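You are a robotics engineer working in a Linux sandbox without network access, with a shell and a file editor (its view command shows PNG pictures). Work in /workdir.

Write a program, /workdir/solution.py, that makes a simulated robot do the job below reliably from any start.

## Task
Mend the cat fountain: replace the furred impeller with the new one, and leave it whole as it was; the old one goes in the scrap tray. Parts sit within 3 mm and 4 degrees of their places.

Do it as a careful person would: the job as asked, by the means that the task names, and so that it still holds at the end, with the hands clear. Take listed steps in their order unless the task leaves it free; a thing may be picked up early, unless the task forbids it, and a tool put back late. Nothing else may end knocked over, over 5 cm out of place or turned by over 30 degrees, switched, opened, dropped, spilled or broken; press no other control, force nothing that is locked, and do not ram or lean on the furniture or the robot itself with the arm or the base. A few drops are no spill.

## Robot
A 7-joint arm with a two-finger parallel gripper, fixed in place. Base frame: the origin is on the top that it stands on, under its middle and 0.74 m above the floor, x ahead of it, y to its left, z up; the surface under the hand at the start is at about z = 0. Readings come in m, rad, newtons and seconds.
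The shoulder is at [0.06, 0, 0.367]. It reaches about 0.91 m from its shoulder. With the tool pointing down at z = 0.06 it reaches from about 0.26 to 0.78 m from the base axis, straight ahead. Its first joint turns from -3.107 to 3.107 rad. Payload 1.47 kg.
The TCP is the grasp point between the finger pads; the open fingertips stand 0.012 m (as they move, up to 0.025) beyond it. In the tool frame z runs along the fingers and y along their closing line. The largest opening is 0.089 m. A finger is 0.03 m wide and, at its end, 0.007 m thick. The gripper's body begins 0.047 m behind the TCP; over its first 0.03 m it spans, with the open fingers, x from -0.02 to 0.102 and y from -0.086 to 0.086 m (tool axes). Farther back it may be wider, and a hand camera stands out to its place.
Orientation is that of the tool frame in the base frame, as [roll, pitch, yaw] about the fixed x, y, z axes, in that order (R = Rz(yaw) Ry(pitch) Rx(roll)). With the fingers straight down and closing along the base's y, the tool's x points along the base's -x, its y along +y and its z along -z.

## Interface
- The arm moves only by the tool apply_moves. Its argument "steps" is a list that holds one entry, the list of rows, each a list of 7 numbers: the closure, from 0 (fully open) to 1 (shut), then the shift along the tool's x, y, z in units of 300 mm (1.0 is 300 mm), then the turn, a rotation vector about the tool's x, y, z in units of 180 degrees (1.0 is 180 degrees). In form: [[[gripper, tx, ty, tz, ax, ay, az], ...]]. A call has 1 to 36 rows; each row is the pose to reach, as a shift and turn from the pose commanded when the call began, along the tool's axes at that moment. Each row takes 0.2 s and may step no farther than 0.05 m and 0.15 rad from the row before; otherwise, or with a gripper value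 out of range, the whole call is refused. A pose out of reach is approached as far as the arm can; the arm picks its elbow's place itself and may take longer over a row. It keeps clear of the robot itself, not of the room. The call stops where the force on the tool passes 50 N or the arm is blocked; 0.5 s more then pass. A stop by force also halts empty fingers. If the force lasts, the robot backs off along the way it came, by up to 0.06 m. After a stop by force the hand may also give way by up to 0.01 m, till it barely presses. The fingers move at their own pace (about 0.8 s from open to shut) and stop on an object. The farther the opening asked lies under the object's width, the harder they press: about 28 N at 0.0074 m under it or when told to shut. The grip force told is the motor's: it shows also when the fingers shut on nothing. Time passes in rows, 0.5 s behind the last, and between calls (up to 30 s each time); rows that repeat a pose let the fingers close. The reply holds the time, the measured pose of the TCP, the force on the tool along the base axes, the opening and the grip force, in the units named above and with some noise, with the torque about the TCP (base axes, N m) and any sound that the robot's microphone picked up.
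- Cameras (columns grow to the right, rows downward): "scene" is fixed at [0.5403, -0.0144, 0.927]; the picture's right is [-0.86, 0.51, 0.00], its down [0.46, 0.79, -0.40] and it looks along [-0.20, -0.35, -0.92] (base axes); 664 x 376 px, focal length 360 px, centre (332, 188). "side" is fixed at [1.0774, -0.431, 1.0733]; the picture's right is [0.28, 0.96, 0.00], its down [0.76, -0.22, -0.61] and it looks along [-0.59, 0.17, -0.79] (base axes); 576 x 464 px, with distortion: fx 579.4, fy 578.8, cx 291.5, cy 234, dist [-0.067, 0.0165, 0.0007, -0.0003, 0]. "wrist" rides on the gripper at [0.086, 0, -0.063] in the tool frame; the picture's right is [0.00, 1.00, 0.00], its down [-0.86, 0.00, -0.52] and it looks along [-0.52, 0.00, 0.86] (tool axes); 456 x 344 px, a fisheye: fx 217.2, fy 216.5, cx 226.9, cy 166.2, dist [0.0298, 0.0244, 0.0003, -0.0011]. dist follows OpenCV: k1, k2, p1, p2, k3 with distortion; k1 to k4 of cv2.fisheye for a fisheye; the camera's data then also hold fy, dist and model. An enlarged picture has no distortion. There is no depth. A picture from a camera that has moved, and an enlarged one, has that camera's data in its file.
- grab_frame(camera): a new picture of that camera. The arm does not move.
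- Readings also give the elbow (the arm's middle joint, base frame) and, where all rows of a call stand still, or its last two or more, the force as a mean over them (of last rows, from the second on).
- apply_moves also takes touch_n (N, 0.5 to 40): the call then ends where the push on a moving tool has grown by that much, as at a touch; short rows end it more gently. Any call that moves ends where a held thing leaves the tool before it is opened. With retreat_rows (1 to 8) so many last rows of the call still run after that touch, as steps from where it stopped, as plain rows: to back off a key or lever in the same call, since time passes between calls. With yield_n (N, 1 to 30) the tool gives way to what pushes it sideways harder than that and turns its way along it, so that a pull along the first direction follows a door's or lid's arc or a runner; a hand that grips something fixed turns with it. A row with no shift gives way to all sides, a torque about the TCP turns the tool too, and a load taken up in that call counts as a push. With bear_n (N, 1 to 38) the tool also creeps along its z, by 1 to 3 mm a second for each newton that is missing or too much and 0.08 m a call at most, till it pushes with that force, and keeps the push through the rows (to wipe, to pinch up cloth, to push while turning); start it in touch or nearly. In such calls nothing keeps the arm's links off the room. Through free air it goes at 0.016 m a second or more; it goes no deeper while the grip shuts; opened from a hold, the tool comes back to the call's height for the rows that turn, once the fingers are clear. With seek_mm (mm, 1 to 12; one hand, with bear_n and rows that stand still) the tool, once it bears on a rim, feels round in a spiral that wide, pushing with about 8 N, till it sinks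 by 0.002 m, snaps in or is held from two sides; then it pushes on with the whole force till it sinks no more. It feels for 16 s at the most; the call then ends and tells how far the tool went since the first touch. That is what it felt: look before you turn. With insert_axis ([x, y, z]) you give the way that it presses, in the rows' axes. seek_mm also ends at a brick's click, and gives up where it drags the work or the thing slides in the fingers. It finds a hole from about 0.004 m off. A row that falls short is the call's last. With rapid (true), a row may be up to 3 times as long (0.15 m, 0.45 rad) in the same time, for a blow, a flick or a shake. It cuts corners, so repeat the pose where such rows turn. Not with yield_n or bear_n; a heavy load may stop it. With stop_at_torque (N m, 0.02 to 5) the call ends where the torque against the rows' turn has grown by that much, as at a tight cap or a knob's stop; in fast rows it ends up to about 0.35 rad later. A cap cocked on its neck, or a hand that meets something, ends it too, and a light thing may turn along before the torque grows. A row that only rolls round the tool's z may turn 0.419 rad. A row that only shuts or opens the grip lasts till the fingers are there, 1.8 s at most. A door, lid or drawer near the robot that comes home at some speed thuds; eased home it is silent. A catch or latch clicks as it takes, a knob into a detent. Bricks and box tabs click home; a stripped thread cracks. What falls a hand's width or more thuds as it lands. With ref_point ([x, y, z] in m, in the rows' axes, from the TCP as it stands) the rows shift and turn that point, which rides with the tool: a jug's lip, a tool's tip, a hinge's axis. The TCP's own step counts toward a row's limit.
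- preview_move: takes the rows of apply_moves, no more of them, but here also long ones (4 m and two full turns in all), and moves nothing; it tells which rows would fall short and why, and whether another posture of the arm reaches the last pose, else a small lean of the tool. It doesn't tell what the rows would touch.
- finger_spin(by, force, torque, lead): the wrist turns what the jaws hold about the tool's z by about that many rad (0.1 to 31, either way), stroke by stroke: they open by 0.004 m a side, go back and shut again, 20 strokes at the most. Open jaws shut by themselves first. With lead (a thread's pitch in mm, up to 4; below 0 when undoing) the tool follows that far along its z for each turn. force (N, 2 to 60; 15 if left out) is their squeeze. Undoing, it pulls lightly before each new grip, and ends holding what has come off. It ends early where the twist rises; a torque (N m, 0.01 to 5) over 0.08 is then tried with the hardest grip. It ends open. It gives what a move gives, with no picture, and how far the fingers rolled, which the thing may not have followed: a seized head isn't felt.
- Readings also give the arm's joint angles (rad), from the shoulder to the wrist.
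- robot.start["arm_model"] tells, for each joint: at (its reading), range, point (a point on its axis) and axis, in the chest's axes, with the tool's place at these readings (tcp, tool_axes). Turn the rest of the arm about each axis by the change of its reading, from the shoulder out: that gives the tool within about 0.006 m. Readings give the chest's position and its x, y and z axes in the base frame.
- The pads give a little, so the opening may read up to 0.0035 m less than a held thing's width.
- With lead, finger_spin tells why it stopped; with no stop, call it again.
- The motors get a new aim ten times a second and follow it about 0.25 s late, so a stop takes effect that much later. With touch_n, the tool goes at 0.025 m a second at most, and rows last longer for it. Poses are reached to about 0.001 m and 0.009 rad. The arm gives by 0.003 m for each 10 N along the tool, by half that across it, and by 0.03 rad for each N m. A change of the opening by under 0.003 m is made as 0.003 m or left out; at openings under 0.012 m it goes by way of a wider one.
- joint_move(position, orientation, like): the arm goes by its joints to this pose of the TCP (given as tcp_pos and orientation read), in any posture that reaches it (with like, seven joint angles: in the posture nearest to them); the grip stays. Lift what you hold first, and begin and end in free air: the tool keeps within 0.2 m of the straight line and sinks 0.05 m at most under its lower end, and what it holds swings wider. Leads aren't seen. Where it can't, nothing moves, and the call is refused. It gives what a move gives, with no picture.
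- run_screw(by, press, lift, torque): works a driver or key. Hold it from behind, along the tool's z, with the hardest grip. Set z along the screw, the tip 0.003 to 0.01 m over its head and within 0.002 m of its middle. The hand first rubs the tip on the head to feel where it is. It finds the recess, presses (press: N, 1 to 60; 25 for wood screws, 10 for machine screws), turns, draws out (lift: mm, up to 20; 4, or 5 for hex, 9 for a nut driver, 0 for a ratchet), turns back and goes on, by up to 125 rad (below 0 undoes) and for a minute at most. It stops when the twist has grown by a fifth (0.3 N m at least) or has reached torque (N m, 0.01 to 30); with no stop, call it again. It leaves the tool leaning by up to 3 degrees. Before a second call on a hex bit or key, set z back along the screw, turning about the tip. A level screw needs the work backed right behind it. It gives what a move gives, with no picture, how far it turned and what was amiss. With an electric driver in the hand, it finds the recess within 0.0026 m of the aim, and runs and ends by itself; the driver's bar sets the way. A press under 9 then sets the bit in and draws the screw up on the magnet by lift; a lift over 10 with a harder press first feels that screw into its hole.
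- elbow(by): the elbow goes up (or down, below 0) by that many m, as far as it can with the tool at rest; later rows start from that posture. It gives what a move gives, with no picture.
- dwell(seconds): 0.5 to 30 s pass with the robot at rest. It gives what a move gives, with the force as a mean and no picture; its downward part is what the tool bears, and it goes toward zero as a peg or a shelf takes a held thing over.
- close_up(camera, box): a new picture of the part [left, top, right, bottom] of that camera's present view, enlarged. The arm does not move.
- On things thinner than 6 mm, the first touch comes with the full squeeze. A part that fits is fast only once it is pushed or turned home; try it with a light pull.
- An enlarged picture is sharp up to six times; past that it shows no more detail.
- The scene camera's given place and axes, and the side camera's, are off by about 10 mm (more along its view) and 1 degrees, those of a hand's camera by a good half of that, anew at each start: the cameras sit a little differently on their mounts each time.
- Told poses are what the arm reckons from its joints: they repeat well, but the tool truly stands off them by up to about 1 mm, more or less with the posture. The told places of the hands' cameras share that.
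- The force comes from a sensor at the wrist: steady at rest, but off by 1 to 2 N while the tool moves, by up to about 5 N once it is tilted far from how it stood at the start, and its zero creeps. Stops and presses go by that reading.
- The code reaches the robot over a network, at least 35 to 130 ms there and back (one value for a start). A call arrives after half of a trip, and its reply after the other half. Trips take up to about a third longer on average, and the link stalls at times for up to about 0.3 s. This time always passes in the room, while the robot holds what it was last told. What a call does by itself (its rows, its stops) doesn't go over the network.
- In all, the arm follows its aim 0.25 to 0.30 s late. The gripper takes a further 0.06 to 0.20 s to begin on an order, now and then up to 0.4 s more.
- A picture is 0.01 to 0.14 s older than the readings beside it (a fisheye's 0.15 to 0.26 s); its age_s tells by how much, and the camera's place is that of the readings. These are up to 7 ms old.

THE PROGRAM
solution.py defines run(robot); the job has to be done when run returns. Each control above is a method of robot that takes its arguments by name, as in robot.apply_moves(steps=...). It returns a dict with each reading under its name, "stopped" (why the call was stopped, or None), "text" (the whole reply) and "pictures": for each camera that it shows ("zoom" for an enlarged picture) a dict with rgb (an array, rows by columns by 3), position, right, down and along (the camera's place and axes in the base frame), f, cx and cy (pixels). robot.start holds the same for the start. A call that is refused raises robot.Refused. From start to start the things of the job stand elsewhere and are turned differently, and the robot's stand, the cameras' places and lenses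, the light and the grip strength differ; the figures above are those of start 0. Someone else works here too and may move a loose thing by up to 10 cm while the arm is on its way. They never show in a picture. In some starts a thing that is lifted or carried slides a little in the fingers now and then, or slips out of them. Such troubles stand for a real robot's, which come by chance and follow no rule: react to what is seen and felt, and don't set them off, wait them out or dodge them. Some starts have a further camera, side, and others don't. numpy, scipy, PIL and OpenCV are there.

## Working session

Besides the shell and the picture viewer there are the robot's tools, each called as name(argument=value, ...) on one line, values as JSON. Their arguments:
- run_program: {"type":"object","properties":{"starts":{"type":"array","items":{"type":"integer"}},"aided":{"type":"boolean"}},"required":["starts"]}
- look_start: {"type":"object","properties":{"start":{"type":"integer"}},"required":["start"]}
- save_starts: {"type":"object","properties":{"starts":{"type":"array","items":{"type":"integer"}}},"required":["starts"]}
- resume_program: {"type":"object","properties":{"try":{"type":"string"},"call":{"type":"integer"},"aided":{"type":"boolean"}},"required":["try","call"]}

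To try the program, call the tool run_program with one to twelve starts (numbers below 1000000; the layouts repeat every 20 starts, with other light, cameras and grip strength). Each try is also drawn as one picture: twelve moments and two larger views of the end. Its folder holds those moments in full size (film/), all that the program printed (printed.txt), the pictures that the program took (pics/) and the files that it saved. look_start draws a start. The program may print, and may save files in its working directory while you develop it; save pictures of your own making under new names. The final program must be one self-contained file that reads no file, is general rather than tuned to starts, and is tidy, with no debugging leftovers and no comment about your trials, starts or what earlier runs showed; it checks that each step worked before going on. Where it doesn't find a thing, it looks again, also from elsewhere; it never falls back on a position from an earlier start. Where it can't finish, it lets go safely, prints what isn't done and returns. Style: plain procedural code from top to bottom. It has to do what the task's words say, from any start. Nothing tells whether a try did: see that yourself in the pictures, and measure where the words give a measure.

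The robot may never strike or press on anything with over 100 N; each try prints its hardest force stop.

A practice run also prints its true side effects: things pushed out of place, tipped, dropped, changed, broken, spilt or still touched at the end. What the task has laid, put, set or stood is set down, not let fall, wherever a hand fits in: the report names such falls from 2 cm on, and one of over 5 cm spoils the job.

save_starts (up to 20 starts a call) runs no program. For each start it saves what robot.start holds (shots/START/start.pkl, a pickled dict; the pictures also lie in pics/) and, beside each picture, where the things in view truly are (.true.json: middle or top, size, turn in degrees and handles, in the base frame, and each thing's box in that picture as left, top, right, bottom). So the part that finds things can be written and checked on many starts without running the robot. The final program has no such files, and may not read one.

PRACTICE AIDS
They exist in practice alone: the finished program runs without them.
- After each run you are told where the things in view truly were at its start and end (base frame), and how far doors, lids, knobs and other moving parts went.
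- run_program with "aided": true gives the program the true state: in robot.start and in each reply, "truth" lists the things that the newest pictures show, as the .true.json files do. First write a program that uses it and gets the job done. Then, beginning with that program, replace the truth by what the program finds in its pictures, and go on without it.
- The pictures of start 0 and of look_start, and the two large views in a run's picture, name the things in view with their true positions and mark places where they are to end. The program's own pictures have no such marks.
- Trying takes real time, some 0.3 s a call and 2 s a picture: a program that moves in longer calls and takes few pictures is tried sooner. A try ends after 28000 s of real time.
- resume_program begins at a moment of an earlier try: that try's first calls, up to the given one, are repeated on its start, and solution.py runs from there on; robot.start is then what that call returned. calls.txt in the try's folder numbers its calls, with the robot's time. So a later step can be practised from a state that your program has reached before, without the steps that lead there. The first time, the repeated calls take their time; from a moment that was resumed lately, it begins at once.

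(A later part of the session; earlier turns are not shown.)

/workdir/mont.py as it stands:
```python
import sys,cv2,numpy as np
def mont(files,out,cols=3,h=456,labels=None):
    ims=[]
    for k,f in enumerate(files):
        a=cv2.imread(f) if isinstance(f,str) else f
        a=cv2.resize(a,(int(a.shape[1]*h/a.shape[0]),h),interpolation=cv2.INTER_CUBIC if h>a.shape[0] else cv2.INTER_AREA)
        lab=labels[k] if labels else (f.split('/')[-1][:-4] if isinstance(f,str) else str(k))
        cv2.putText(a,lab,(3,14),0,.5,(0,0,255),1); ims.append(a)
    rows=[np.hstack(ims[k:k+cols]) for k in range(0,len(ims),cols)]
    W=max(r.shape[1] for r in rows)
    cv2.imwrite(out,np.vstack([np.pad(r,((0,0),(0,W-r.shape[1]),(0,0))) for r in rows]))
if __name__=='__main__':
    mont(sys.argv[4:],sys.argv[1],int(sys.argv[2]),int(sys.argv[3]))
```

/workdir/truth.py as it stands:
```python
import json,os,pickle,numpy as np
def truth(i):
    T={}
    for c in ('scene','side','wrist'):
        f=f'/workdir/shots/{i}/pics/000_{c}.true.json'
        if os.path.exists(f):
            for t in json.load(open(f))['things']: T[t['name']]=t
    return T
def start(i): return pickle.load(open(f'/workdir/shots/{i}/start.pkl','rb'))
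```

View /workdir/v1.png

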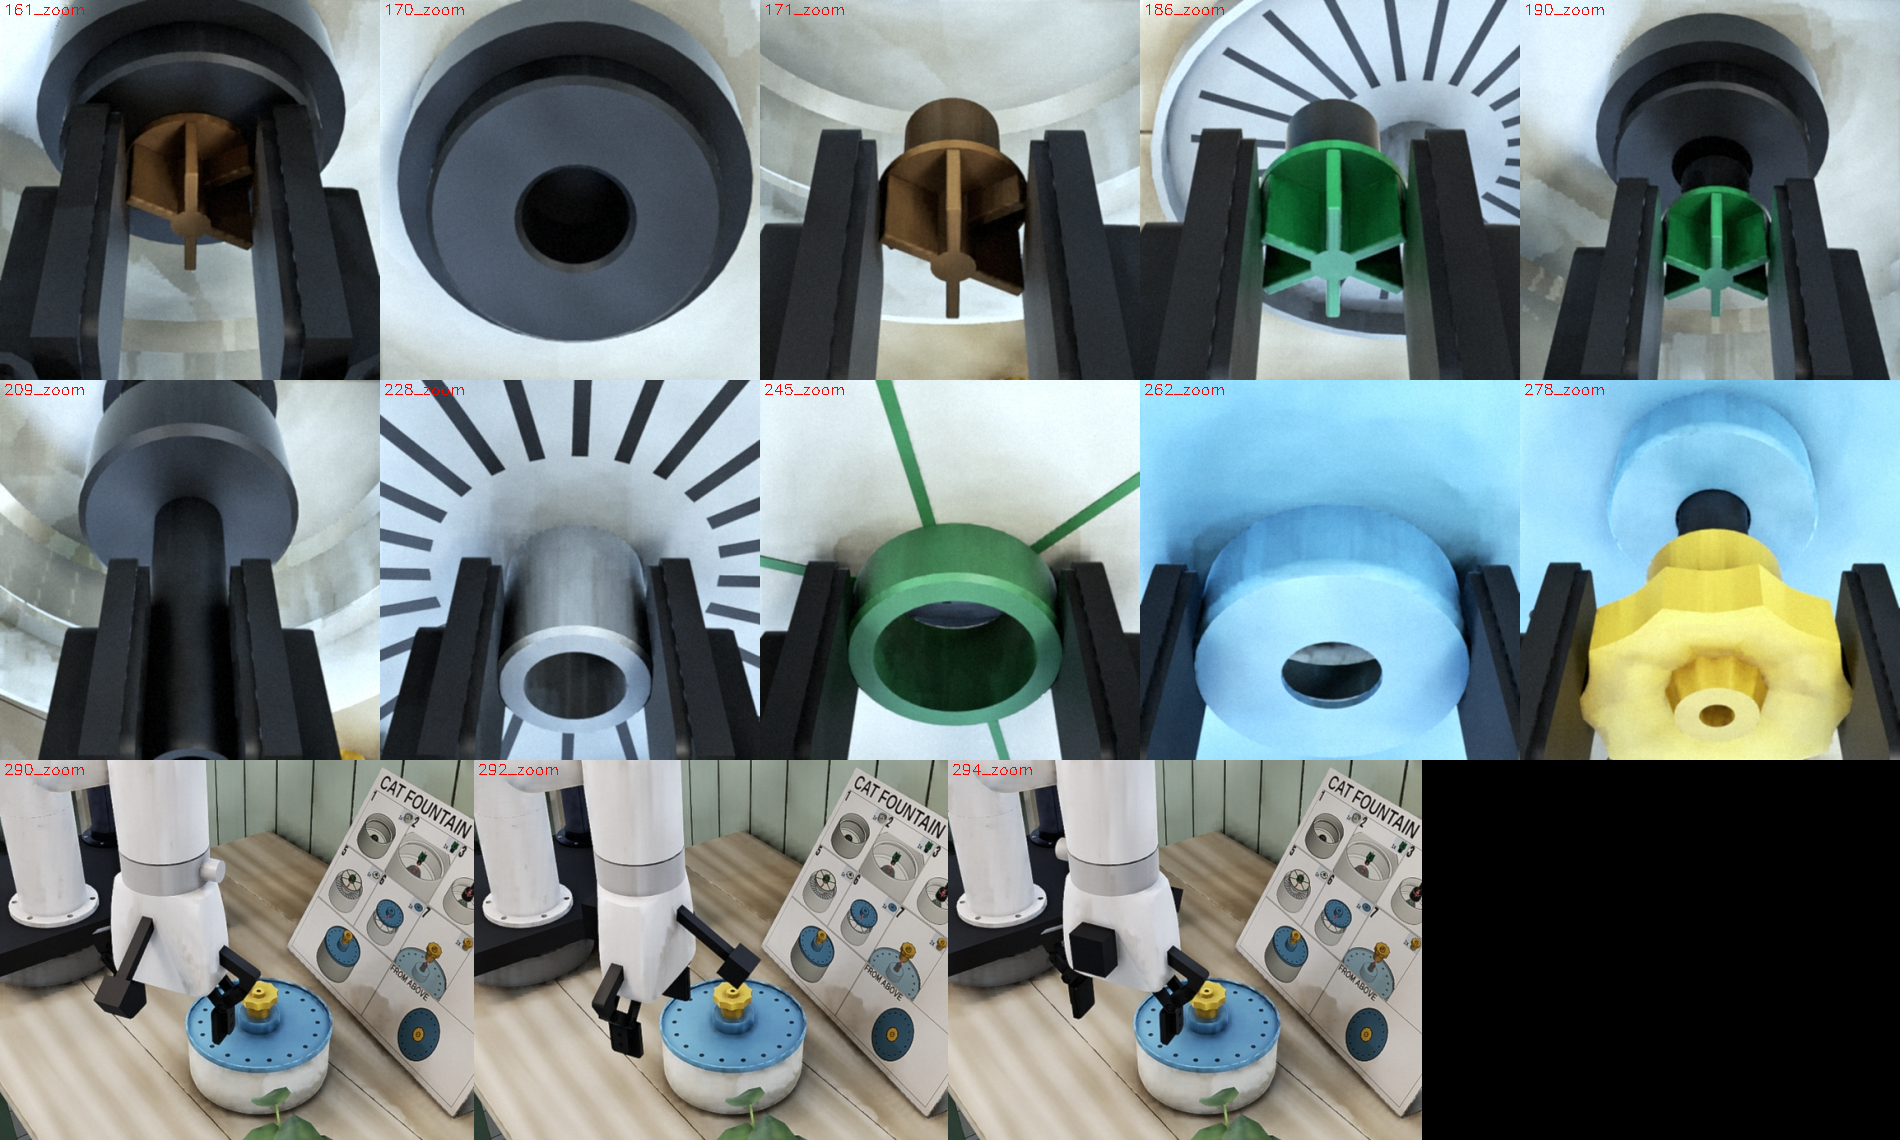

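```bash
cd /workdir; grep "^set" runs/006_start4/printed.txt | head -1; python3 - <<'E'
from truth import *
import cv2
from mont import mont
ims=[]
for i in (0,1,2,5,6,9,12,17):
    s=start(i);pic=s['pictures']['scene']
    X,Y=np.meshgrid(np.arange(-.25,.3,.002),np.arange(-.25,.25,.002))
    d=np.stack([X,Y,X*0+.1],-1)-pic['position']
    u=pic['cx']+pic['f']*(d@pic['right'])/(d@pic['along']);v=pic['cy']+pic['f']*(d@pic['down'])/(d@pic['along'])
    o=cv2.remap(pic['rgb'][...,::-1].copy(),u.astype('f4'),v.astype('f4'),1)
    for x in (-.1,0,.06,.1,.15,.2): cv2.line(o,(int((x+.25)/.002),0),(int((x+.25)/.002),250),(0,255,0) if x==.06 else (0,0,255))
    for y in (-.15,-.1,0,.1,.15): cv2.line(o,(0,int((y+.25)/.002)),(275,int((y+.25)/.002)),(0,0,255))
    ims.append(o)
mont(ims,'v1.png',4,250)
E
```

```text
set 157.5 p [0.7402, 0.121, 0.0446] F [-0.5, 0.1, 0.5] T [0.02, -0.07, 0.01] w 0.022 28.1 stopped in row 1: the force on the tool changed by as much as was asked; the commanded pose now lies on the row's line, as far along as the tool got stopped in row 1: the force on the tool changed by as much as was asked; the commanded pose now lies on the row's line, as far along as the tool got
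```

View /workdir/v1.png

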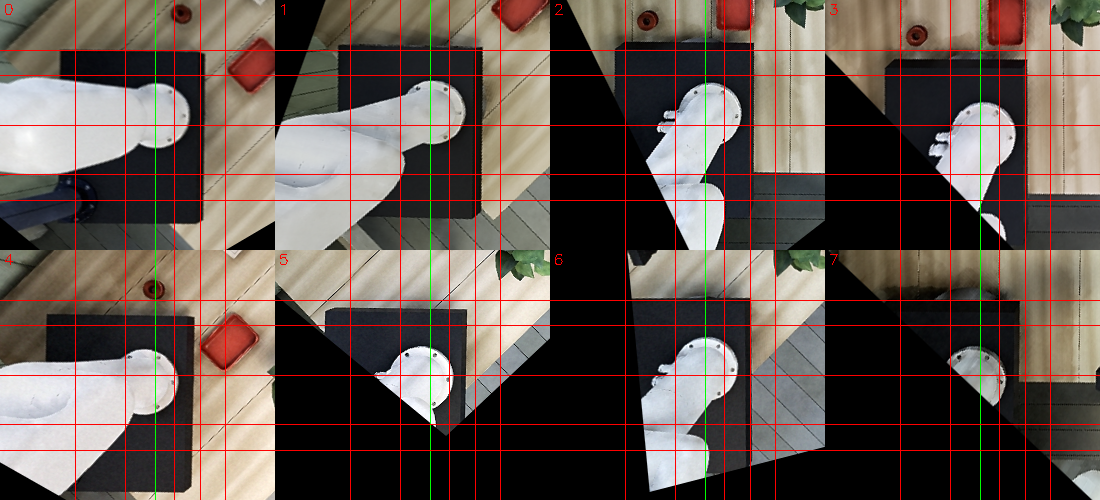

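```bash
mkdir -p /workdir/src; cd /workdir/src; cat > a_head.py <<'E'
"""Mend the cat fountain: take it apart, swap the impeller, put it together again."""
import cv2
import numpy as np
from scipy import ndimage, optimize
from scipy.spatial.transform import Rotation

# The parts, in metres. seat: height of the foot in the whole fountain; width: where the fingers
# take it; tip: height of the fingertips over the foot; fold: its turning symmetry.
PARTS = {
    'spout': dict(seat=0.092, height=0.031, radius=0.0235, width=0.0465, tip=0.008, fold=9),
    'dish': dict(seat=0.066, height=0.026, radius=0.090, width=0.049, tip=0.0125, fold=18),
    'filter': dict(seat=0.053, height=0.022, radius=0.066, width=0.039, tip=0.0105, fold=6),
    'carrier': dict(seat=0.050, height=0.030, radius=0.081, width=0.027, tip=0.010, fold=24),
    'cover': dict(seat=0.019, height=0.089, radius=0.026, width=0.016, tip=0.042, fold=36),
    'old impeller': dict(seat=0.014, height=0.027, radius=0.011, width=0.022, tip=0.015, fold=6),
    'new impeller': dict(seat=0.014, height=0.027, radius=0.011, width=0.022, tip=0.015, fold=6),
}
BASIN_RADIUS, BASIN_HEIGHT = 0.088, 0.072
RISER_TOP, PUMP_TOP = 0.108, 0.026
TRAY_INSIDE, TRAY_FLOOR, TRAY_HEIGHT = (0.100, 0.070), 0.004, 0.022

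OPENING = 0.0887
SHOULDER = np.array([0.06, 0.0, 0.367])
UP = np.array([0.0, 0.0, 1.0])
CELL = 0.01
GRID_LOW = np.array([-0.8, -1.0, 0.0])
GRID_SHAPE = (180, 200, 30)

arm = {}      # the robot, its commanded pose and grip, and its last reply
world = {}    # what is known of the bench: obstacles, the basin, the tray
where = {}    # part name -> (foot position, rotation), for the parts that are not in the hand


class Stuck(Exception):
    """A step cannot be finished."""


# ---------------------------------------------------------------- geometry

def rot(vector):
    return Rotation.from_rotvec(vector).as_matrix()


def rot_z(angle):
    return rot([0.0, 0.0, angle])


def wrap(angle, period=2 * np.pi):
    return (angle + period / 2) % period - period / 2


def heading(R):
    return np.arctan2(R[1, 0], R[0, 0])


def bearing(p):
    """Direction of a place as seen from the arm's first joint."""
    return np.arctan2(p[1] - SHOULDER[1], p[0] - SHOULDER[0])


def tool_down(yaw, lean=0.0):
    """Fingers down, camera towards yaw; lean swings the fingertips to the camera's side."""
    return rot_z(yaw) @ rot([0.0, -lean, 0.0]) @ np.diag([1.0, -1.0, -1.0])


def fingertip(width):
    """How far the fingertips stand beyond the TCP at this opening."""
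    return np.sqrt(0.055 ** 2 - (width / 2 - 0.0089) ** 2) - 0.030


E
cat > b_move.py <<'E'
# ---------------------------------------------------------------- moving

def measured():
    reply = arm['reply']
    return np.array(reply['tcp_pos']), Rotation.from_euler('xyz', reply['orientation']).as_matrix()


def force():
    reply = arm['reply']
    return np.array(reply.get('mean force', reply['ft_force']))


def follow(poses, **options):
    """Run through tool poses, one a row. False if the arm stopped or fell short."""
    for first in range(0, len(poses), 36):
        chunk = poses[first:first + 36]
        p0, R0 = arm['p'], arm['R']
        closure = np.clip(1 - arm['width'] / OPENING, 0, 1)
        rows = [[closure, *(R0.T @ (p - p0) / 0.3), *(Rotation.from_matrix(R0.T @ R).as_rotvec() / np.pi)]
                for p, R in chunk]
        reply = arm['reply'] = arm['robot'].apply_moves(steps=[np.array(rows).tolist()], **options)
        arm['heard'] += ' '.join(line for line in reply['text'].split('\n') if line.startswith('heard'))
        arm['p'], arm['R'] = chunk[-1]
        log(reply)  #DEBUG
        if reply['stopped'] or 'out of reach' in reply['text']:
            p, R = measured()
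            path = [(p0, R0)] + chunk
            along = [(a + (b - a) * s, Rb) for (a, _), (b, Rb) in zip(path, path[1:]) for s in np.linspace(0, 1, 200)]
            arm['p'], arm['R'] = min(along, key=lambda pose: np.linalg.norm(pose[0] - p))
            if np.linalg.norm(arm['p'] - p) > 0.003 or Rotation.from_matrix(arm['R'].T @ R).magnitude() > 0.02:
                arm['p'], arm['R'] = p, R
            return False
    return True


def move(p, R=None, step=0.03, rest=1, **options):
    """A straight move, then some rows at rest."""
    p0, R0 = arm['p'], arm['R']
    turn = Rotation.from_matrix(R0.T @ (R0 if R is None else R)).as_rotvec()
    count = int(max(np.linalg.norm(p - p0) / step, np.linalg.norm(turn) / 0.12)) + 1
    shares = [*np.linspace(0, 1, count + 1)[1:], *[1.0] * rest]
    return follow([(p0 + (p - p0) * s, R0 @ rot(turn * s)) for s in shares], **options)


def shift_up(by, **options):
    return move(arm['p'] + by * UP, **options)


def set_fingers(width):
    arm['width'] = width
    follow([(arm['p'], arm['R'])])


def swing(start, end, count):
    """Poses from one tool pose to another that keep off the arm's foot and the wrist's stops."""
    (p0, R0), (p1, R1) = start, end
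    b0 = bearing(p0)
    sweep = bearing(p1) - b0
    spin = sweep + wrap(heading(R1) - bearing(p1)) - wrap(heading(R0) - b0)
    tilt = Rotation.from_matrix(R0.T @ rot_z(-spin) @ R1).as_rotvec()
    least = min(np.linalg.norm((p - SHOULDER)[:2]) for p in (p0, p1, SHOULDER + [0.3, 0, 0]))
    poses = []
    for s in np.linspace(0, 1, count + 1)[1:]:
        p = p0 + (p1 - p0) * s
        out = (p - SHOULDER) * [1, 1, 0]
        p = p + out * max(0.0, least / np.linalg.norm(out) - 1)
        poses.append((p, rot_z(spin * s) @ R0 @ rot(tilt * s)))
    return poses


def glide(start, end):
    """swing() in as many rows as a smooth move takes."""
    fine = [start] + swing(start, end, 20)
    length = max(max(np.linalg.norm(b[0] - a[0]) / 0.035, Rotation.from_matrix(a[1].T @ b[1]).magnitude() / 0.13)
                 for a, b in zip(fine, fine[1:]))
    return swing(start, end, int(20 * length) + 1)


# ---------------------------------------------------------------- room to move

def hand_points(width):
    """Points on the outside of the hand, in tool axes."""
    half, end = width / 2, fingertip(width)
    points = []
    for side in (-1, 1):
        for x in (-0.015, 0.0, 0.015):
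            points += [(x, side * (half + out), end - back)
                       for out, back in ((0, 0), (0.008, 0), (0.012, 0.025), (0.024, 0.04), (0.034, 0.06))]
            points += [(x * 1.3, side * (half + 0.042), z) for z in (-0.05, -0.08)]
        points += [(x, side * 0.018, z) for x in (0.07, 0.102) for z in (-0.047, -0.08)]
        points += [(x, side * 0.05, z) for x in (-0.038, 0.038) for z in (-0.065, -0.10, -0.14)]
        points += [(-0.062, side * 0.022, z) for z in (-0.09, -0.13)]
    points += [(0.086, 0.0, -0.045), (0.06, 0.0, -0.085), (0.04, 0.0, -0.06), (-0.04, 0.0, -0.06)]
    points += [(0.052 * np.cos(a), 0.052 * np.sin(a), z) for a in np.arange(8) * np.pi / 4 for z in (-0.17, -0.22)]
    return np.array(points)


def part_points(name):
    """Points on the lower rim of a part, in its own axes."""
    around = np.arange(24) * np.pi / 12
    radius = PARTS[name]['radius']
    return np.array([(r * np.cos(a), r * np.sin(a), 0.0) for a in around for r in (radius, radius / 2)])


def wrist_point(p, R):
    """Where the forearm ends, for tool poses in rows."""
    z = R[..., 2]
    out = p - 0.247 * z - SHOULDER
    out = out - z * np.sum(out * z, axis=-1, keepdims=True)
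    return p - 0.247 * z - 0.076 * out / np.linalg.norm(out, axis=-1, keepdims=True)


def reachable(p, R):
    span = np.linalg.norm(wrist_point(p, R) - SHOULDER, axis=-1)
    roll = wrap(np.arctan2(R[..., 1, 0], R[..., 0, 0]) - bearing(np.moveaxis(p, -1, 0)))
    return (span > 0.15) & (span < 0.639) & (np.abs(roll) < 2.6)


def cylinder_gap(points, foot, radius, height, bore=0.0):
    r = np.linalg.norm(points[..., :2] - foot[:2], axis=-1)
    side, above = np.maximum(r - radius, bore - r if bore else -1.0), points[..., 2] - foot[2] - height
    return np.where((side > 0) & (above > 0), np.hypot(side, above), np.maximum(side, above))


def gaps(points, ignore=()):
    """Distance of points from the nearest thing on the bench."""
    cells = np.moveaxis((points - GRID_LOW) / CELL, -1, 0)
    gap = ndimage.map_coordinates(world['distance'], cells, order=1, mode='nearest')
    gap = gap + np.maximum(points[..., 2] - GRID_SHAPE[2] * CELL + CELL, 0)
    if 'basin' not in ignore:
        gap = np.minimum(gap, cylinder_gap(points, world['basin'][0], BASIN_RADIUS + 0.002, BASIN_HEIGHT, 0.078))
    for name, (foot, _) in where.items():
        if name not in ignore:
            gap = np.minimum(gap, cylinder_gap(points, foot, PARTS[name]['radius'], PARTS[name]['height']))
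    return gap


def hand_room(p, R, width, ignore=(), load=None):
    """Least distance of the hand, the forearm and a load from all else, for tool poses in rows."""
    local = hand_points(width) if load is None else np.vstack([hand_points(width), load])
    points = p[..., None, :] + np.einsum('...ij,nj->...ni', R, local)
    room = gaps(points, ignore).min(axis=-1)
    wrist = wrist_point(p, R)
    inward = (SHOULDER + 0.25 * UP - wrist)
    inward /= np.linalg.norm(inward, axis=-1, keepdims=True)
    for back in (0.0, 0.08, 0.16):
        room = np.minimum(room, gaps(wrist + back * inward, ignore) - 0.055)
    return room


def stack(poses):
    return np.array([p for p, _ in poses]), np.array([R for _, R in poses])


def travel(p, R, load=None, width=None, ignore=()):
    """Go up as far as needed, across, and down to a tool pose."""
    start = arm['p'], arm['R']
    width = arm['width'] if width is None else width
    options = []
    for level in np.arange(min(start[0][2], p[2]), 0.46, 0.01):
        a = np.array([*start[0][:2], max(start[0][2], level)]), start[1]
        b = np.array([*p[:2], max(p[2], level)]), R
        poses = glide(a, b)
        P, Rs = stack([a] + swing(a, b, 30))
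        room = hand_room(P, Rs, max(width, arm['width']), ignore, load)
        wanted = np.minimum(0.02, min(room[0], room[-1]) + 0.02 * np.sin(np.linspace(0, np.pi, len(room))) * 3)
        short = np.max(np.maximum(wanted, 0.006) - room)
        span = np.linalg.norm(wrist_point(P, Rs) - SHOULDER, axis=-1).max()
        if span < 0.646 or not options:
            options.append((max(short, 0.0), level, a, poses))
        if short <= 0:
            break
    short, _, a, poses = min(options, key=lambda option: option[:2])
    note('travel level %.3f short %.3f' % (_, short))  #DEBUG
    arm['width'] = width
    if a[0][2] > start[0][2] + 0.001 and not move(a[0], rest=0):
        return False
    if poses[-1][0][2] < p[2] + 0.001:
        return follow(poses + poses[-1:])
    return follow(poses) and move(p)


E
cat > z_debug.py <<'E'
def note(*a):
    print('[%.1f]' % arm['reply']['t'], *a)


def log(r):
    extra = [l for l in r['text'].split('\n') if l.split(':')[0] not in ('t','tcp_pos','orientation','ft_force','wrist_torque','grip_width','finger_force','joint angles','elbow','chest position','chest axes','mean force') and not l.startswith(('joints allow','stopped in'))]
    print('   .', r['t'], r['tcp_pos'], 'F', r.get('mean force', r['ft_force']), 'w', r['grip_width'], r['finger_force'], 'q', np.round(r['joint angles'], 1).tolist(), (r['stopped'] or '')[:90], *extra)


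TRUE_NAMES = {'flower spout': 'spout', 'drinking dish': 'dish', 'carbon filter': 'filter', 'filter carrier': 'carrier', 'pump cover': 'cover', 'furred impeller': 'old impeller', 'new impeller': 'new impeller', 'fountain basin': 'basin'}
TRUTH = {}


def keep_truth(r):
    seen = {}
    for t in r.get('truth', []):
        name = TRUE_NAMES.get(t['name'], t['name'])
        c = np.array(t.get('centre', t.get('top')))
        if name in TRUTH and name != arm.get('held'):
            o = TRUTH[name]; c0 = np.array(o.get('centre', o.get('top')))
            if np.linalg.norm(c - c0) > 0.0025 or abs(wrap(t['yaw'] - o['yaw'], 360)) > 2 or t.get('tilt', 0) != o.get('tilt', 0):
                print('   CHANGED', r['t'], name, c0.tolist(), o['yaw'], '->', c.tolist(), t['yaw'], t.get('tilt'))
        TRUTH[name] = seen[name] = t
    return seen
E
cat > c_aided.py <<'E'
def true_pose(name):
    t = TRUTH[name]
    h = PARTS[name]['height'] if name in PARTS else BASIN_HEIGHT
    return np.array(t['centre']) - UP * h / 2, rot_z(np.radians(t['yaw']))


def snap(cam='wrist'):
    arm['reply'] = arm['robot'].grab_frame(camera=cam)
    return keep_truth(arm['reply'])


def survey():
    keep_truth(arm['robot'].start)
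    b = true_pose('basin')[0]
    p = np.array([*(SHOULDER[:2] + (b - SHOULDER)[:2] * 0.85), 0.42])
    R = tool_down(bearing(p))
    arm['reply'] = arm['robot'].joint_move(position=p.tolist(), orientation=Rotation.from_matrix(R).as_euler('xyz').tolist(), like=[float(bearing(p)), 0, 0, 1.7, 0, 1.4, 0])
    arm['p'], arm['R'] = p, R
    log(arm['reply'])
    snap(); snap('scene'); snap('side')
    aided_map()
    world['basin'] = true_pose('basin')
    for name in ('spout', 'dish', 'filter', 'carrier', 'cover', 'old impeller'):
        where[name] = world['basin'][0] + UP * PARTS[name]['seat'], world['basin'][1]
    where['new impeller'] = true_pose('new impeller')


def aided_map():
    G = np.stack(np.meshgrid(*[GRID_LOW[k] + CELL * np.arange(GRID_SHAPE[k]) for k in range(3)], indexing='ij'), -1)
    t = TRUTH['scrap tray inside']; tc = np.array(t['top']) * [1, 1, 0]; Rt = rot_z(np.radians(t['yaw']))
    if (true_pose('basin')[0] - tc) @ Rt[:, 0] < 0: Rt = Rt @ rot_z(np.pi)
    world['tray'] = tc, Rt
    L = (G - tc) @ Rt
    occ = (abs(L[..., 0]) < .057) & (abs(L[..., 1]) < .042) & (L[..., 2] < .023) & ~((abs(L[..., 0]) < .05) & (abs(L[..., 1]) < .035))
    occ |= (np.hypot(L[..., 0] - .08, L[..., 1] - .18) < .09) & (L[..., 2] < .19) & ((L[..., 2] > .06) | (np.hypot(L[..., 0] - .08, L[..., 1] - .18) < .055))
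    occ |= (np.hypot(L[..., 0] + .04, L[..., 1] + .2) < .025) & (L[..., 2] < .02)
    occ |= (L[..., 1] < -.42)
    world['bench'] = ((abs(L[..., 1] + .05) < .36) & (L[..., 0] > -.38) & (L[..., 0] < .9))[..., 0]
    tray = (abs(L[..., 0]) < .057) & (abs(L[..., 1]) < .042)
    t = TRUTH['cat fountain leaflet']; Rl = rot_z(np.radians(t['yaw'])); c = np.array(t['centre']) * [1, 1, 0]
    if Rl[:, 1] @ Rt[:, 1] < 0: Rl = Rl @ rot_z(np.pi)
    L = (G - c) @ Rl
    occ |= (abs(L[..., 0]) < .215) & (abs(L[..., 1]) < .1) & (L[..., 2] < np.minimum(.27, (.103 - L[..., 1]) * 1.96))
    occ |= (G[..., 0] > -.14) & (G[..., 0] < .15) & (G[..., 1] > -.15) & (G[..., 1] < .21) & (G[..., 2] < .105)
    occ |= np.hypot(G[..., 0] - .06, G[..., 1]) < .08
    world['distance'] = ndimage.distance_transform_edt(~occ) * CELL - CELL / 2
    world['bench'] &= ~tray[..., 0]
    world['edge'] = ndimage.distance_transform_edt(world['bench']) * CELL


def locate(name):
    seen = snap()
    if name not in seen: note('NOT SEEN', name); return where[name]
    return true_pose(name)


def locate_basin():
    snap(); world['basin'] = true_pose('basin')


def in_hand(name, grasp):
    seen = snap()
    if name not in seen: note('NOT SEEN in hand', name); return grasp
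    p, R = measured()
    t = seen[name]
    c = R.T @ (np.array(t['centre']) - p)
    exp = grasp[0] + grasp[1][:, 2] * PARTS[name]['height'] / 2
    note('INHAND', name, 'off mm', ((c - exp) * 1000).round(1), 'tilt', t['tilt'], 'yaw', round(np.degrees(wrap(np.radians(t['yaw']) - heading(R @ grasp[1]))), 1), 'w', arm['reply']['grip_width'])
    if np.linalg.norm(c - exp) > .02: 
        note('LOST', t); raise Stuck('lost')
    if np.linalg.norm(c - exp) > .0017: return grasp[0] + c - exp, grasp[1]
    return grasp


E
cat > d_job_aided.py <<'E'
def grasp_for(name, lean):
    """Pose of the part in the tool, up to a turn about its axis."""
    part = PARTS[name]
    R = tool_down(0.0, lean)
    tcp = UP * (part['tip'] + 0.015 * abs(np.sin(lean))) - R[:, 2] * fingertip(part['width'])
    return -R.T @ tcp, R.T


def tool_for(foot, yaws, grasp):
    """Tool poses, one for each yaw of the part, that stand the held part upright at foot."""
    R = np.array([rot_z(a) for a in np.atleast_1d(yaws)]) @ grasp[1].T
    return np.asarray(foot)[..., None, :] - R @ grasp[0], R


YAWS = np.radians(np.arange(-180, 180, 10))
INSIDE = ('spout', 'dish', 'filter', 'carrier', 'cover', 'old impeller')


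def pose_cost(p, R, width, ignore, rise=0.06):
    R = np.broadcast_to(R, p.shape + (3,))
    room = np.minimum(hand_room(p, R, width, ignore), hand_room(p + UP * rise, R, width, ignore))
    ok = reachable(p, R) & reachable(p + UP * rise, R) & (room > 0.004)
    roll = wrap(np.arctan2(R[..., 1, 0], R[..., 0, 0]) - bearing(np.moveaxis(p, -1, 0)))
    return np.where(ok, 100 * np.maximum(0.025 - room, 0) + 0.1 * roll ** 2, np.inf)


def neighbours(name, foot):
    return [n for n, (f, _) in where.items() if n == name or np.linalg.norm((f - foot)[:2]) < 0.015]


def plan(name, feet, costs, yaws):
    """Best lean, tool yaw at the part, destination and part yaw there."""
    foot, Rp = where[name]
    width = PARTS[name]['width'] + 0.02
    best = (np.inf,)
    for lean in (0, .1, -.1, .2, -.2, .3, -.3, .4, .5):
        extra = 6 * abs(lean)
        if extra + costs.min() > best[0]: break
        g = grasp_for(name, lean)
        here = YAWS if name != 'spout' else heading(Rp) + np.radians(np.arange(10, 370, 20))
        if 'impeller' in name: here = heading(Rp) + np.radians(np.arange(0, 360, 60)); 
        if 'impeller' in name and lean > .1: here = YAWS
        p, R = tool_for(foot, here, g)
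        c0 = pose_cost(p, R, width, neighbours(name, foot))
        if not np.isfinite(c0).any(): continue
        if yaws is None:
            p, R = tool_for(feet, YAWS[::2], g)
            c1 = pose_cost(p, R, width, neighbours(name, feet[0]) if len(feet) == 1 else [name]) + costs[:, None]
            i = np.argmin(c0); j, k = np.unravel_index(np.argmin(c1), c1.shape)
            tot = c0[i] + c1[j, k] + extra
            cand = (tot, lean, here[i], feet[j], YAWS[::2][k] + heading(Rp) - here[i])
        else:
            T = (np.asarray(yaws)[None] + here[:, None] - heading(Rp))
            p, R = tool_for(feet[0], T.ravel(), g)
            c = pose_cost(p, R, width, neighbours(name, feet[0])).reshape(T.shape) + c0[:, None]
            i, k = np.unravel_index(np.argmin(c), c.shape)
            cand = (c[i, k] + extra, lean, here[i], feet[0], yaws[k])
        if cand[0] < best[0]: best = cand
    if not np.isfinite(best[0]): raise Stuck('no way to move the ' + name)
    note('plan', name, 'cost %.2f lean %.1f' % best[:2], best[3].round(3))
    return best[1:]


def free_spots(name, reserve=()):
    radius = PARTS[name]['radius']
    b = world['basin'][0]
    ij = np.argwhere(world['edge'] > max(radius * 0.7, 0.05))
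    feet = np.c_[GRID_LOW[:2] + ij * CELL, np.zeros(len(ij))]
    feet = feet[(np.linalg.norm(feet - b, axis=1) < .5) & (np.linalg.norm((feet - SHOULDER)[:, :2], axis=1) < .8)]
    feet = feet[np.linalg.norm(feet - b, axis=1) > BASIN_RADIUS + radius]
    room = np.min([gaps(feet + UP * z, [name]) for z in np.arange(0.0, .11, .02)], axis=0) - radius
    for f, r in reserve: room = np.minimum(room, np.linalg.norm(feet - f, axis=1) - r - radius)
    cost = 100 * np.maximum((0.025 if radius > .05 else .05) - room, 0) + 2 * np.linalg.norm(feet - b, axis=1)
    cost += 30 * np.maximum(np.linalg.norm((feet - SHOULDER)[:, :2], axis=1) - .69, 0) * .1
    keep = np.flatnonzero(room > 0.008)
    keep = keep[np.argsort(cost[keep])][:600]
    if not len(keep): raise Stuck('no room')
    return feet[keep], cost[keep]


def transfer(name, feet, costs=None, yaws=None, seat=False):
    part = PARTS[name]
    costs = np.zeros(len(feet)) if costs is None else costs
    for attempt in range(3):
        lean, yaw, dest, dest_yaw = plan(name, feet, costs, yaws)
        g = grasp_for(name, lean)
        foot, Rp = where[name]
        p, R = tool_for(foot, yaw, g); p, R = p[0], R[0]
        hover = max(part['height'] - part['tip'] + 0.02, .05)
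        if foot[2] > .01 and name != 'old impeller' and np.linalg.norm((foot - world['basin'][0])[:2]) < .02: hover = max(hover, RISER_TOP + .012 - foot[2] - part['tip'])
        travel(p + UP * hover, R, width=part['width'] + 0.02, ignore=neighbours(name, foot) if name=='old impeller' else ())
        where[name] = locate(name)
        if np.linalg.norm(where[name][0] - foot) < 0.005: break
        note('MOVED', name); locate_basin(); aided_map()
        for n in INSIDE:
            if n != name and n in where and np.linalg.norm((where[n][0] - foot)[:2]) < .01: where[n] = where[n][0] + (where[name][0] - foot) * [1, 1, 0], where[n][1]
    foot, Rp = where[name]
    p = tool_for(foot, yaw, g)[0][0]
    move(p + UP * hover, rest=0); 
    if not move(p, touch_n=5): raise Stuck('touched ' + name)
    set_fingers(part['width'] - 0.012)
    grasp = g[0], R.T @ Rp
    del where[name]; arm['held'] = name
    if name == 'cover' and not seat:
        for k in range(12):
            shift_up(0.001, rest=2)
            if 'pop' in arm['reply']['text']: break
        in_hand(name, grasp); locate_basin()
    b = world['basin'][0]
    free = RISER_TOP + 0.012 if 'cover' in where and where['cover'][0][2] > .01 else BASIN_HEIGHT + .012
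    inside = np.linalg.norm((foot - b)[:2]) < .02
    shift_up(free - foot[2] if inside else 0.02, step=0.02)
    grasp = in_hand(name, grasp)
    load = grasp[0] + part_points(name) @ grasp[1].T
    p, R = tool_for(dest, dest_yaw, grasp); p, R = p[0], R[0]
    over = (free - dest[2]) if seat else 0.02
    travel(p + UP * over, R, load)
    grasp = in_hand(name, grasp)
    if seat: locate_basin(); dest = np.array([*world['basin'][0][:2], dest[2]])
    p = tool_for(dest, dest_yaw, grasp)[0][0]
    move(p + UP * over)
    move(p - UP * 0.006, touch_n=4)
    note('SET', name, 'height over seat %.4f' % (measured()[0][2] - p[2]))
    if name == 'cover' and seat:
        for k in range(12):
            shift_up(-0.001, rest=2)
            if force()[2] > 33: break
        move(np.array([*arm['p'][:2], measured()[0][2]]), rest=2)
        for k in range(2): shift_up(0.0005, rest=2)
        shift_up(-0.001)
    set_fingers(part['width'] + 0.016)
    where[name] = dest, rot_z(dest_yaw)
    shift_up(max(part['height'] - part['tip'] + 0.015, (RISER_TOP + .012 - dest[2] - part['tip']) if seat else 0))
    snap(); arm['held'] = None
    note('DONE', name, TRUTH[name]['centre'], TRUTH[name]['yaw'], TRUTH[name]['tilt'], 'wanted', dest.round(3))


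def run(robot):
    arm.update(robot=robot, reply=robot.start, width=OPENING, heard='')
    arm['p'], arm['R'] = measured()
    try:
        survey()
        yaw0 = heading(world['basin'][1])
        feet, costs = free_spots('dish')
        pile = plan('dish', feet, costs, None)[2]
        transfer('spout', *free_spots('spout', [(pile, .09)]))
        transfer('dish', *free_spots('dish'))
        transfer('filter', (where['dish'][0] + UP * .026)[None])
        transfer('carrier', (where['filter'][0] + UP * .022)[None])
        transfer('cover', *free_spots('cover'))
        tc, Rt = world['tray']
        feet = np.array([tc + Rt @ [x, y, TRAY_FLOOR] for x in np.linspace(-.03, .03, 7) for y in (-.012, 0, .012)])
        transfer('old impeller', feet, 20 * np.linalg.norm(feet - tc, axis=1))
        for name in ('new impeller', 'cover', 'carrier', 'filter', 'dish', 'spout'):
            yaws = yaw0 + (np.arange(6) * np.pi / 3 if name == 'new impeller' else np.zeros(1))
            transfer(name, (world['basin'][0] + UP * PARTS[name]['seat'])[None], None, yaws, seat=True)
        shift_up(.1); snap(); snap('scene')
    except Stuck as e:
        print('STUCK', e); snap(); snap('scene'); snap('side')
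E
cat a_head.py b_move.py c_aided.py d_job_aided.py z_debug.py > ../solution.py; cd ..; python3 -c "import solution"
```

```text
(no output)
```

run_program(starts=[0,10,7], aided=true)

```text
start 0: the program crashed; ended at 3 s after 4 calls; force stops 0; side effects: none; picture: runs/007_start0/film.png
truly, at the start (base frame, m): fountain basin middle [0.496, -0.318, 0.036], turned 74.0 degrees; new impeller middle [0.636, -0.213, 0.014], turned 44.0 degrees; drinking dish middle [0.496, -0.318, 0.079], turned 74.0 degrees; flower spout middle [0.496, -0.318, 0.108], turned 74.0 degrees; scrap tray inside top [0.226, -0.113, 0.004], turned -45.0 degrees; cat fountain leaflet middle [0.297, -0.47, 0.133], turned 132.0 degrees; cedar ring middle [0.057, -0.226, 0.008], turned -136.0 degrees
truly, at the end (base frame, m): fountain basin middle [0.496, -0.318, 0.036], turned 74.0 degrees; new impeller middle [0.636, -0.213, 0.014], turned 44.0 degrees; drinking dish middle [0.496, -0.318, 0.079], turned 74.0 degrees; flower spout middle [0.496, -0.318, 0.108], turned 74.0 degrees; scrap tray inside top [0.226, -0.113, 0.004], turned -45.0 degrees; cat fountain leaflet middle [0.297, -0.47, 0.133], turned 132.0 degrees; jade cutting middle [0.41, -0.043, 0.094], turned -27.0 degrees
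   . 2.9 [0.4309, -0.2698, 0.4202] F [-0.2, 0.0, 0.2] w 0.0887 0.0 q [-0.8, -0.1, 0.1, 1.9, 0.0, 1.4, -0.0] 
Traceback (most recent call last):
  File "solution.py", line 471, in run
    pile = plan('dish', feet, costs, None)[2]
           ~~~~^^^^^^^^^^^^^^^^^^^^^^^^^^^
  File "solution.py", line 386, in plan
    note('plan', name, 'cost %.2f lean %.1f' % best[:2], best[3].round(3))
    ~~~~^^^^^^^^^^^^^^^^^^^^^^^^^^^^^^^^^^^^^^^^^^^^^^^^^^^^^^^^^^^^^^^^^^
  File "solution.py", line 487, in note
    print('[%.1f]' % arm['reply']['t'], *a)
                     ~~~~~~~~~~~~^^^^^
KeyError: 't'

start 10: the program crashed; ended at 3 s after 4 calls; force stops 0; side effects: none; picture: runs/007_start10/film.png
truly, at the start (base frame, m): fountain basin middle [0.588, -0.251, 0.036], turned 114.0 degrees; new impeller middle [0.691, -0.357, 0.014], turned -129.0 degrees; drinking dish middle [0.588, -0.251, 0.079], turned 114.0 degrees; flower spout middle [0.588, -0.251, 0.108], turned 114.0 degrees; scrap tray inside top [0.297, -0.113, 0.004], turned -45.0 degrees; cat fountain leaflet middle [0.439, -0.454, 0.133], turned 132.0 degrees; cedar ring middle [0.127, -0.226, 0.008], turned -136.0 degrees; scrap tray middle [0.297, -0.113, 0.011], turned 135.0 degrees
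truly, at the end (base frame, m): fountain basin middle [0.588, -0.251, 0.036], turned 114.0 degrees; new impeller middle [0.691, -0.357, 0.014], turned -129.0 degrees; drinking dish middle [0.588, -0.251, 0.079], turned 114.0 degrees; flower spout middle [0.588, -0.251, 0.108], turned 114.0 degrees; scrap tray inside top [0.297, -0.113, 0.004], turned -45.0 degrees; jade cutting middle [0.481, -0.043, 0.094], turned -27.0 degrees; cat fountain leaflet middle [0.439, -0.454, 0.133], turned 132.0 degrees
   . 3.1 [0.5093, -0.2136, 0.4201] F [-0.1, 0.1, 0.1] w 0.0887 0.0 q [-0.4, 0.1, -0.0, 1.7, 0.0, 1.4, -0.0] 
Traceback (most recent call last):
  File "solution.py", line 471, in run
    pile = plan('dish', feet, costs, None)[2]
           ~~~~^^^^^^^^^^^^^^^^^^^^^^^^^^^
  File "solution.py", line 386, in plan
    note('plan', name, 'cost %.2f lean %.1f' % best[:2], best[3].round(3))
    ~~~~^^^^^^^^^^^^^^^^^^^^^^^^^^^^^^^^^^^^^^^^^^^^^^^^^^^^^^^^^^^^^^^^^^
  File "solution.py", line 487, in note
    print('[%.1f]' % arm['reply']['t'], *a)
                     ~~~~~~~~~~~~^^^^^
KeyError: 't'

start 7: the program crashed; ended at 4 s after 4 calls; force stops 0; side effects: none; picture: runs/007_start7/film.png
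truly, at the start (base frame, m): fountain basin middle [0.363, 0.381, 0.036], turned -146.0 degrees; new impeller middle [0.414, 0.701, 0.014], turned -163.0 degrees; drinking dish middle [0.363, 0.381, 0.079], turned -146.0 degrees; flower spout middle [0.363, 0.381, 0.108], turned -146.0 degrees; scrap tray inside top [0.184, 0.156, 0.004], turned 45.0 degrees; cat fountain leaflet middle [0.541, 0.111, 0.133], turned -133.0 degrees; cedar ring middle [0.297, -0.014, 0.008], turned -46.0 degrees; scrap tray middle [0.184, 0.156, 0.011], turned -135.0 degrees
truly, at the end (base frame, m): fountain basin middle [0.363, 0.381, 0.036], turned -146.0 degrees; new impeller middle [0.414, 0.701, 0.014], turned -163.0 degrees; drinking dish middle [0.363, 0.381, 0.079], turned -146.0 degrees; flower spout middle [0.363, 0.381, 0.108], turned -146.0 degrees; scrap tray inside top [0.184, 0.156, 0.004], turned 45.0 degrees; jade cutting middle [0.114, 0.339, 0.094], turned 62.0 degrees
   . 3.5 [0.3175, 0.3243, 0.4196] F [0.3, -0.1, 0.1] w 0.0888 0.0 q [0.9, -0.2, 0.0, 2.0, 0.0, 1.4, -0.0] 
Traceback (most recent call last):
  File "solution.py", line 471, in run
    pile = plan('dish', feet, costs, None)[2]
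           ~~~~^^^^^^^^^^^^^^^^^^^^^^^^^^^
  File "solution.py", line 386, in plan
    note('plan', name, 'cost %.2f lean %.1f' % best[:2], best[3].round(3))
    ~~~~^^^^^^^^^^^^^^^^^^^^^^^^^^^^^^^^^^^^^^^^^^^^^^^^^^^^^^^^^^^^^^^^^^
  File "solution.py", line 487, in note
    print('[%.1f]' % arm['reply']['t'], *a)
                     ~~~~~~~~~~~~^^^^^
KeyError: 't'
```

```bash
cd /workdir/src; python3 - <<'E'
s=open('c_aided.py').read()
s=s.replace("""    arm['reply'] = arm['robot'].grab_frame(camera=cam)
    return keep_truth(arm['reply'])""","""    return keep_truth(arm['robot'].grab_frame(camera=cam))""")
open('c_aided.py','w').write(s)
s=open('z_debug.py').read()
s=s.replace("r['t'], name, c0","arm['reply']['t'], name, c0").replace("    print(","    dbg(")
s="def dbg(*a):\n    with open('log.txt','a') as f: print(*a,file=f)\n\n\n"+s
open('z_debug.py','w').write(s)
E
cat a_head.py b_move.py c_aided.py d_job_aided.py z_debug.py > ../solution.py
```

```text
(no output)
```

run_program(starts=[10], aided=true)

```text
start 10: the program ran to its end; ended at 321 s after 248 calls; force stops 0; side effects: none; picture: runs/008_start10/film.png
truly, at the start (base frame, m): fountain basin middle [0.588, -0.251, 0.036], turned 114.0 degrees; new impeller middle [0.691, -0.357, 0.014], turned -129.0 degrees; drinking dish middle [0.588, -0.251, 0.079], turned 114.0 degrees; flower spout middle [0.588, -0.251, 0.108], turned 114.0 degrees; scrap tray inside top [0.297, -0.113, 0.004], turned -45.0 degrees; cat fountain leaflet middle [0.439, -0.454, 0.133], turned 132.0 degrees; cedar ring middle [0.127, -0.226, 0.008], turned -136.0 degrees; scrap tray middle [0.297, -0.113, 0.011], turned 135.0 degrees
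truly, at the end (base frame, m): fountain basin middle [0.589, -0.249, 0.036], turned 114.0 degrees; new impeller middle [0.589, -0.249, 0.028], turned -59.0 degrees; drinking dish middle [0.59, -0.248, 0.079], turned 114.0 degrees; flower spout middle [0.59, -0.249, 0.108], turned 109.0 degrees; furred impeller middle [0.298, -0.112, 0.018], turned -20.0 degrees; scrap tray inside top [0.297, -0.113, 0.004], turned -45.0 degrees; cat fountain leaflet middle [0.439, -0.454, 0.133], turned 132.0 degrees; jade cutting middle [0.481, -0.043, 0.094], turned -27.0 degrees; scrap tray middle [0.297, -0.113, 0.011], turned 135.0 degrees
```

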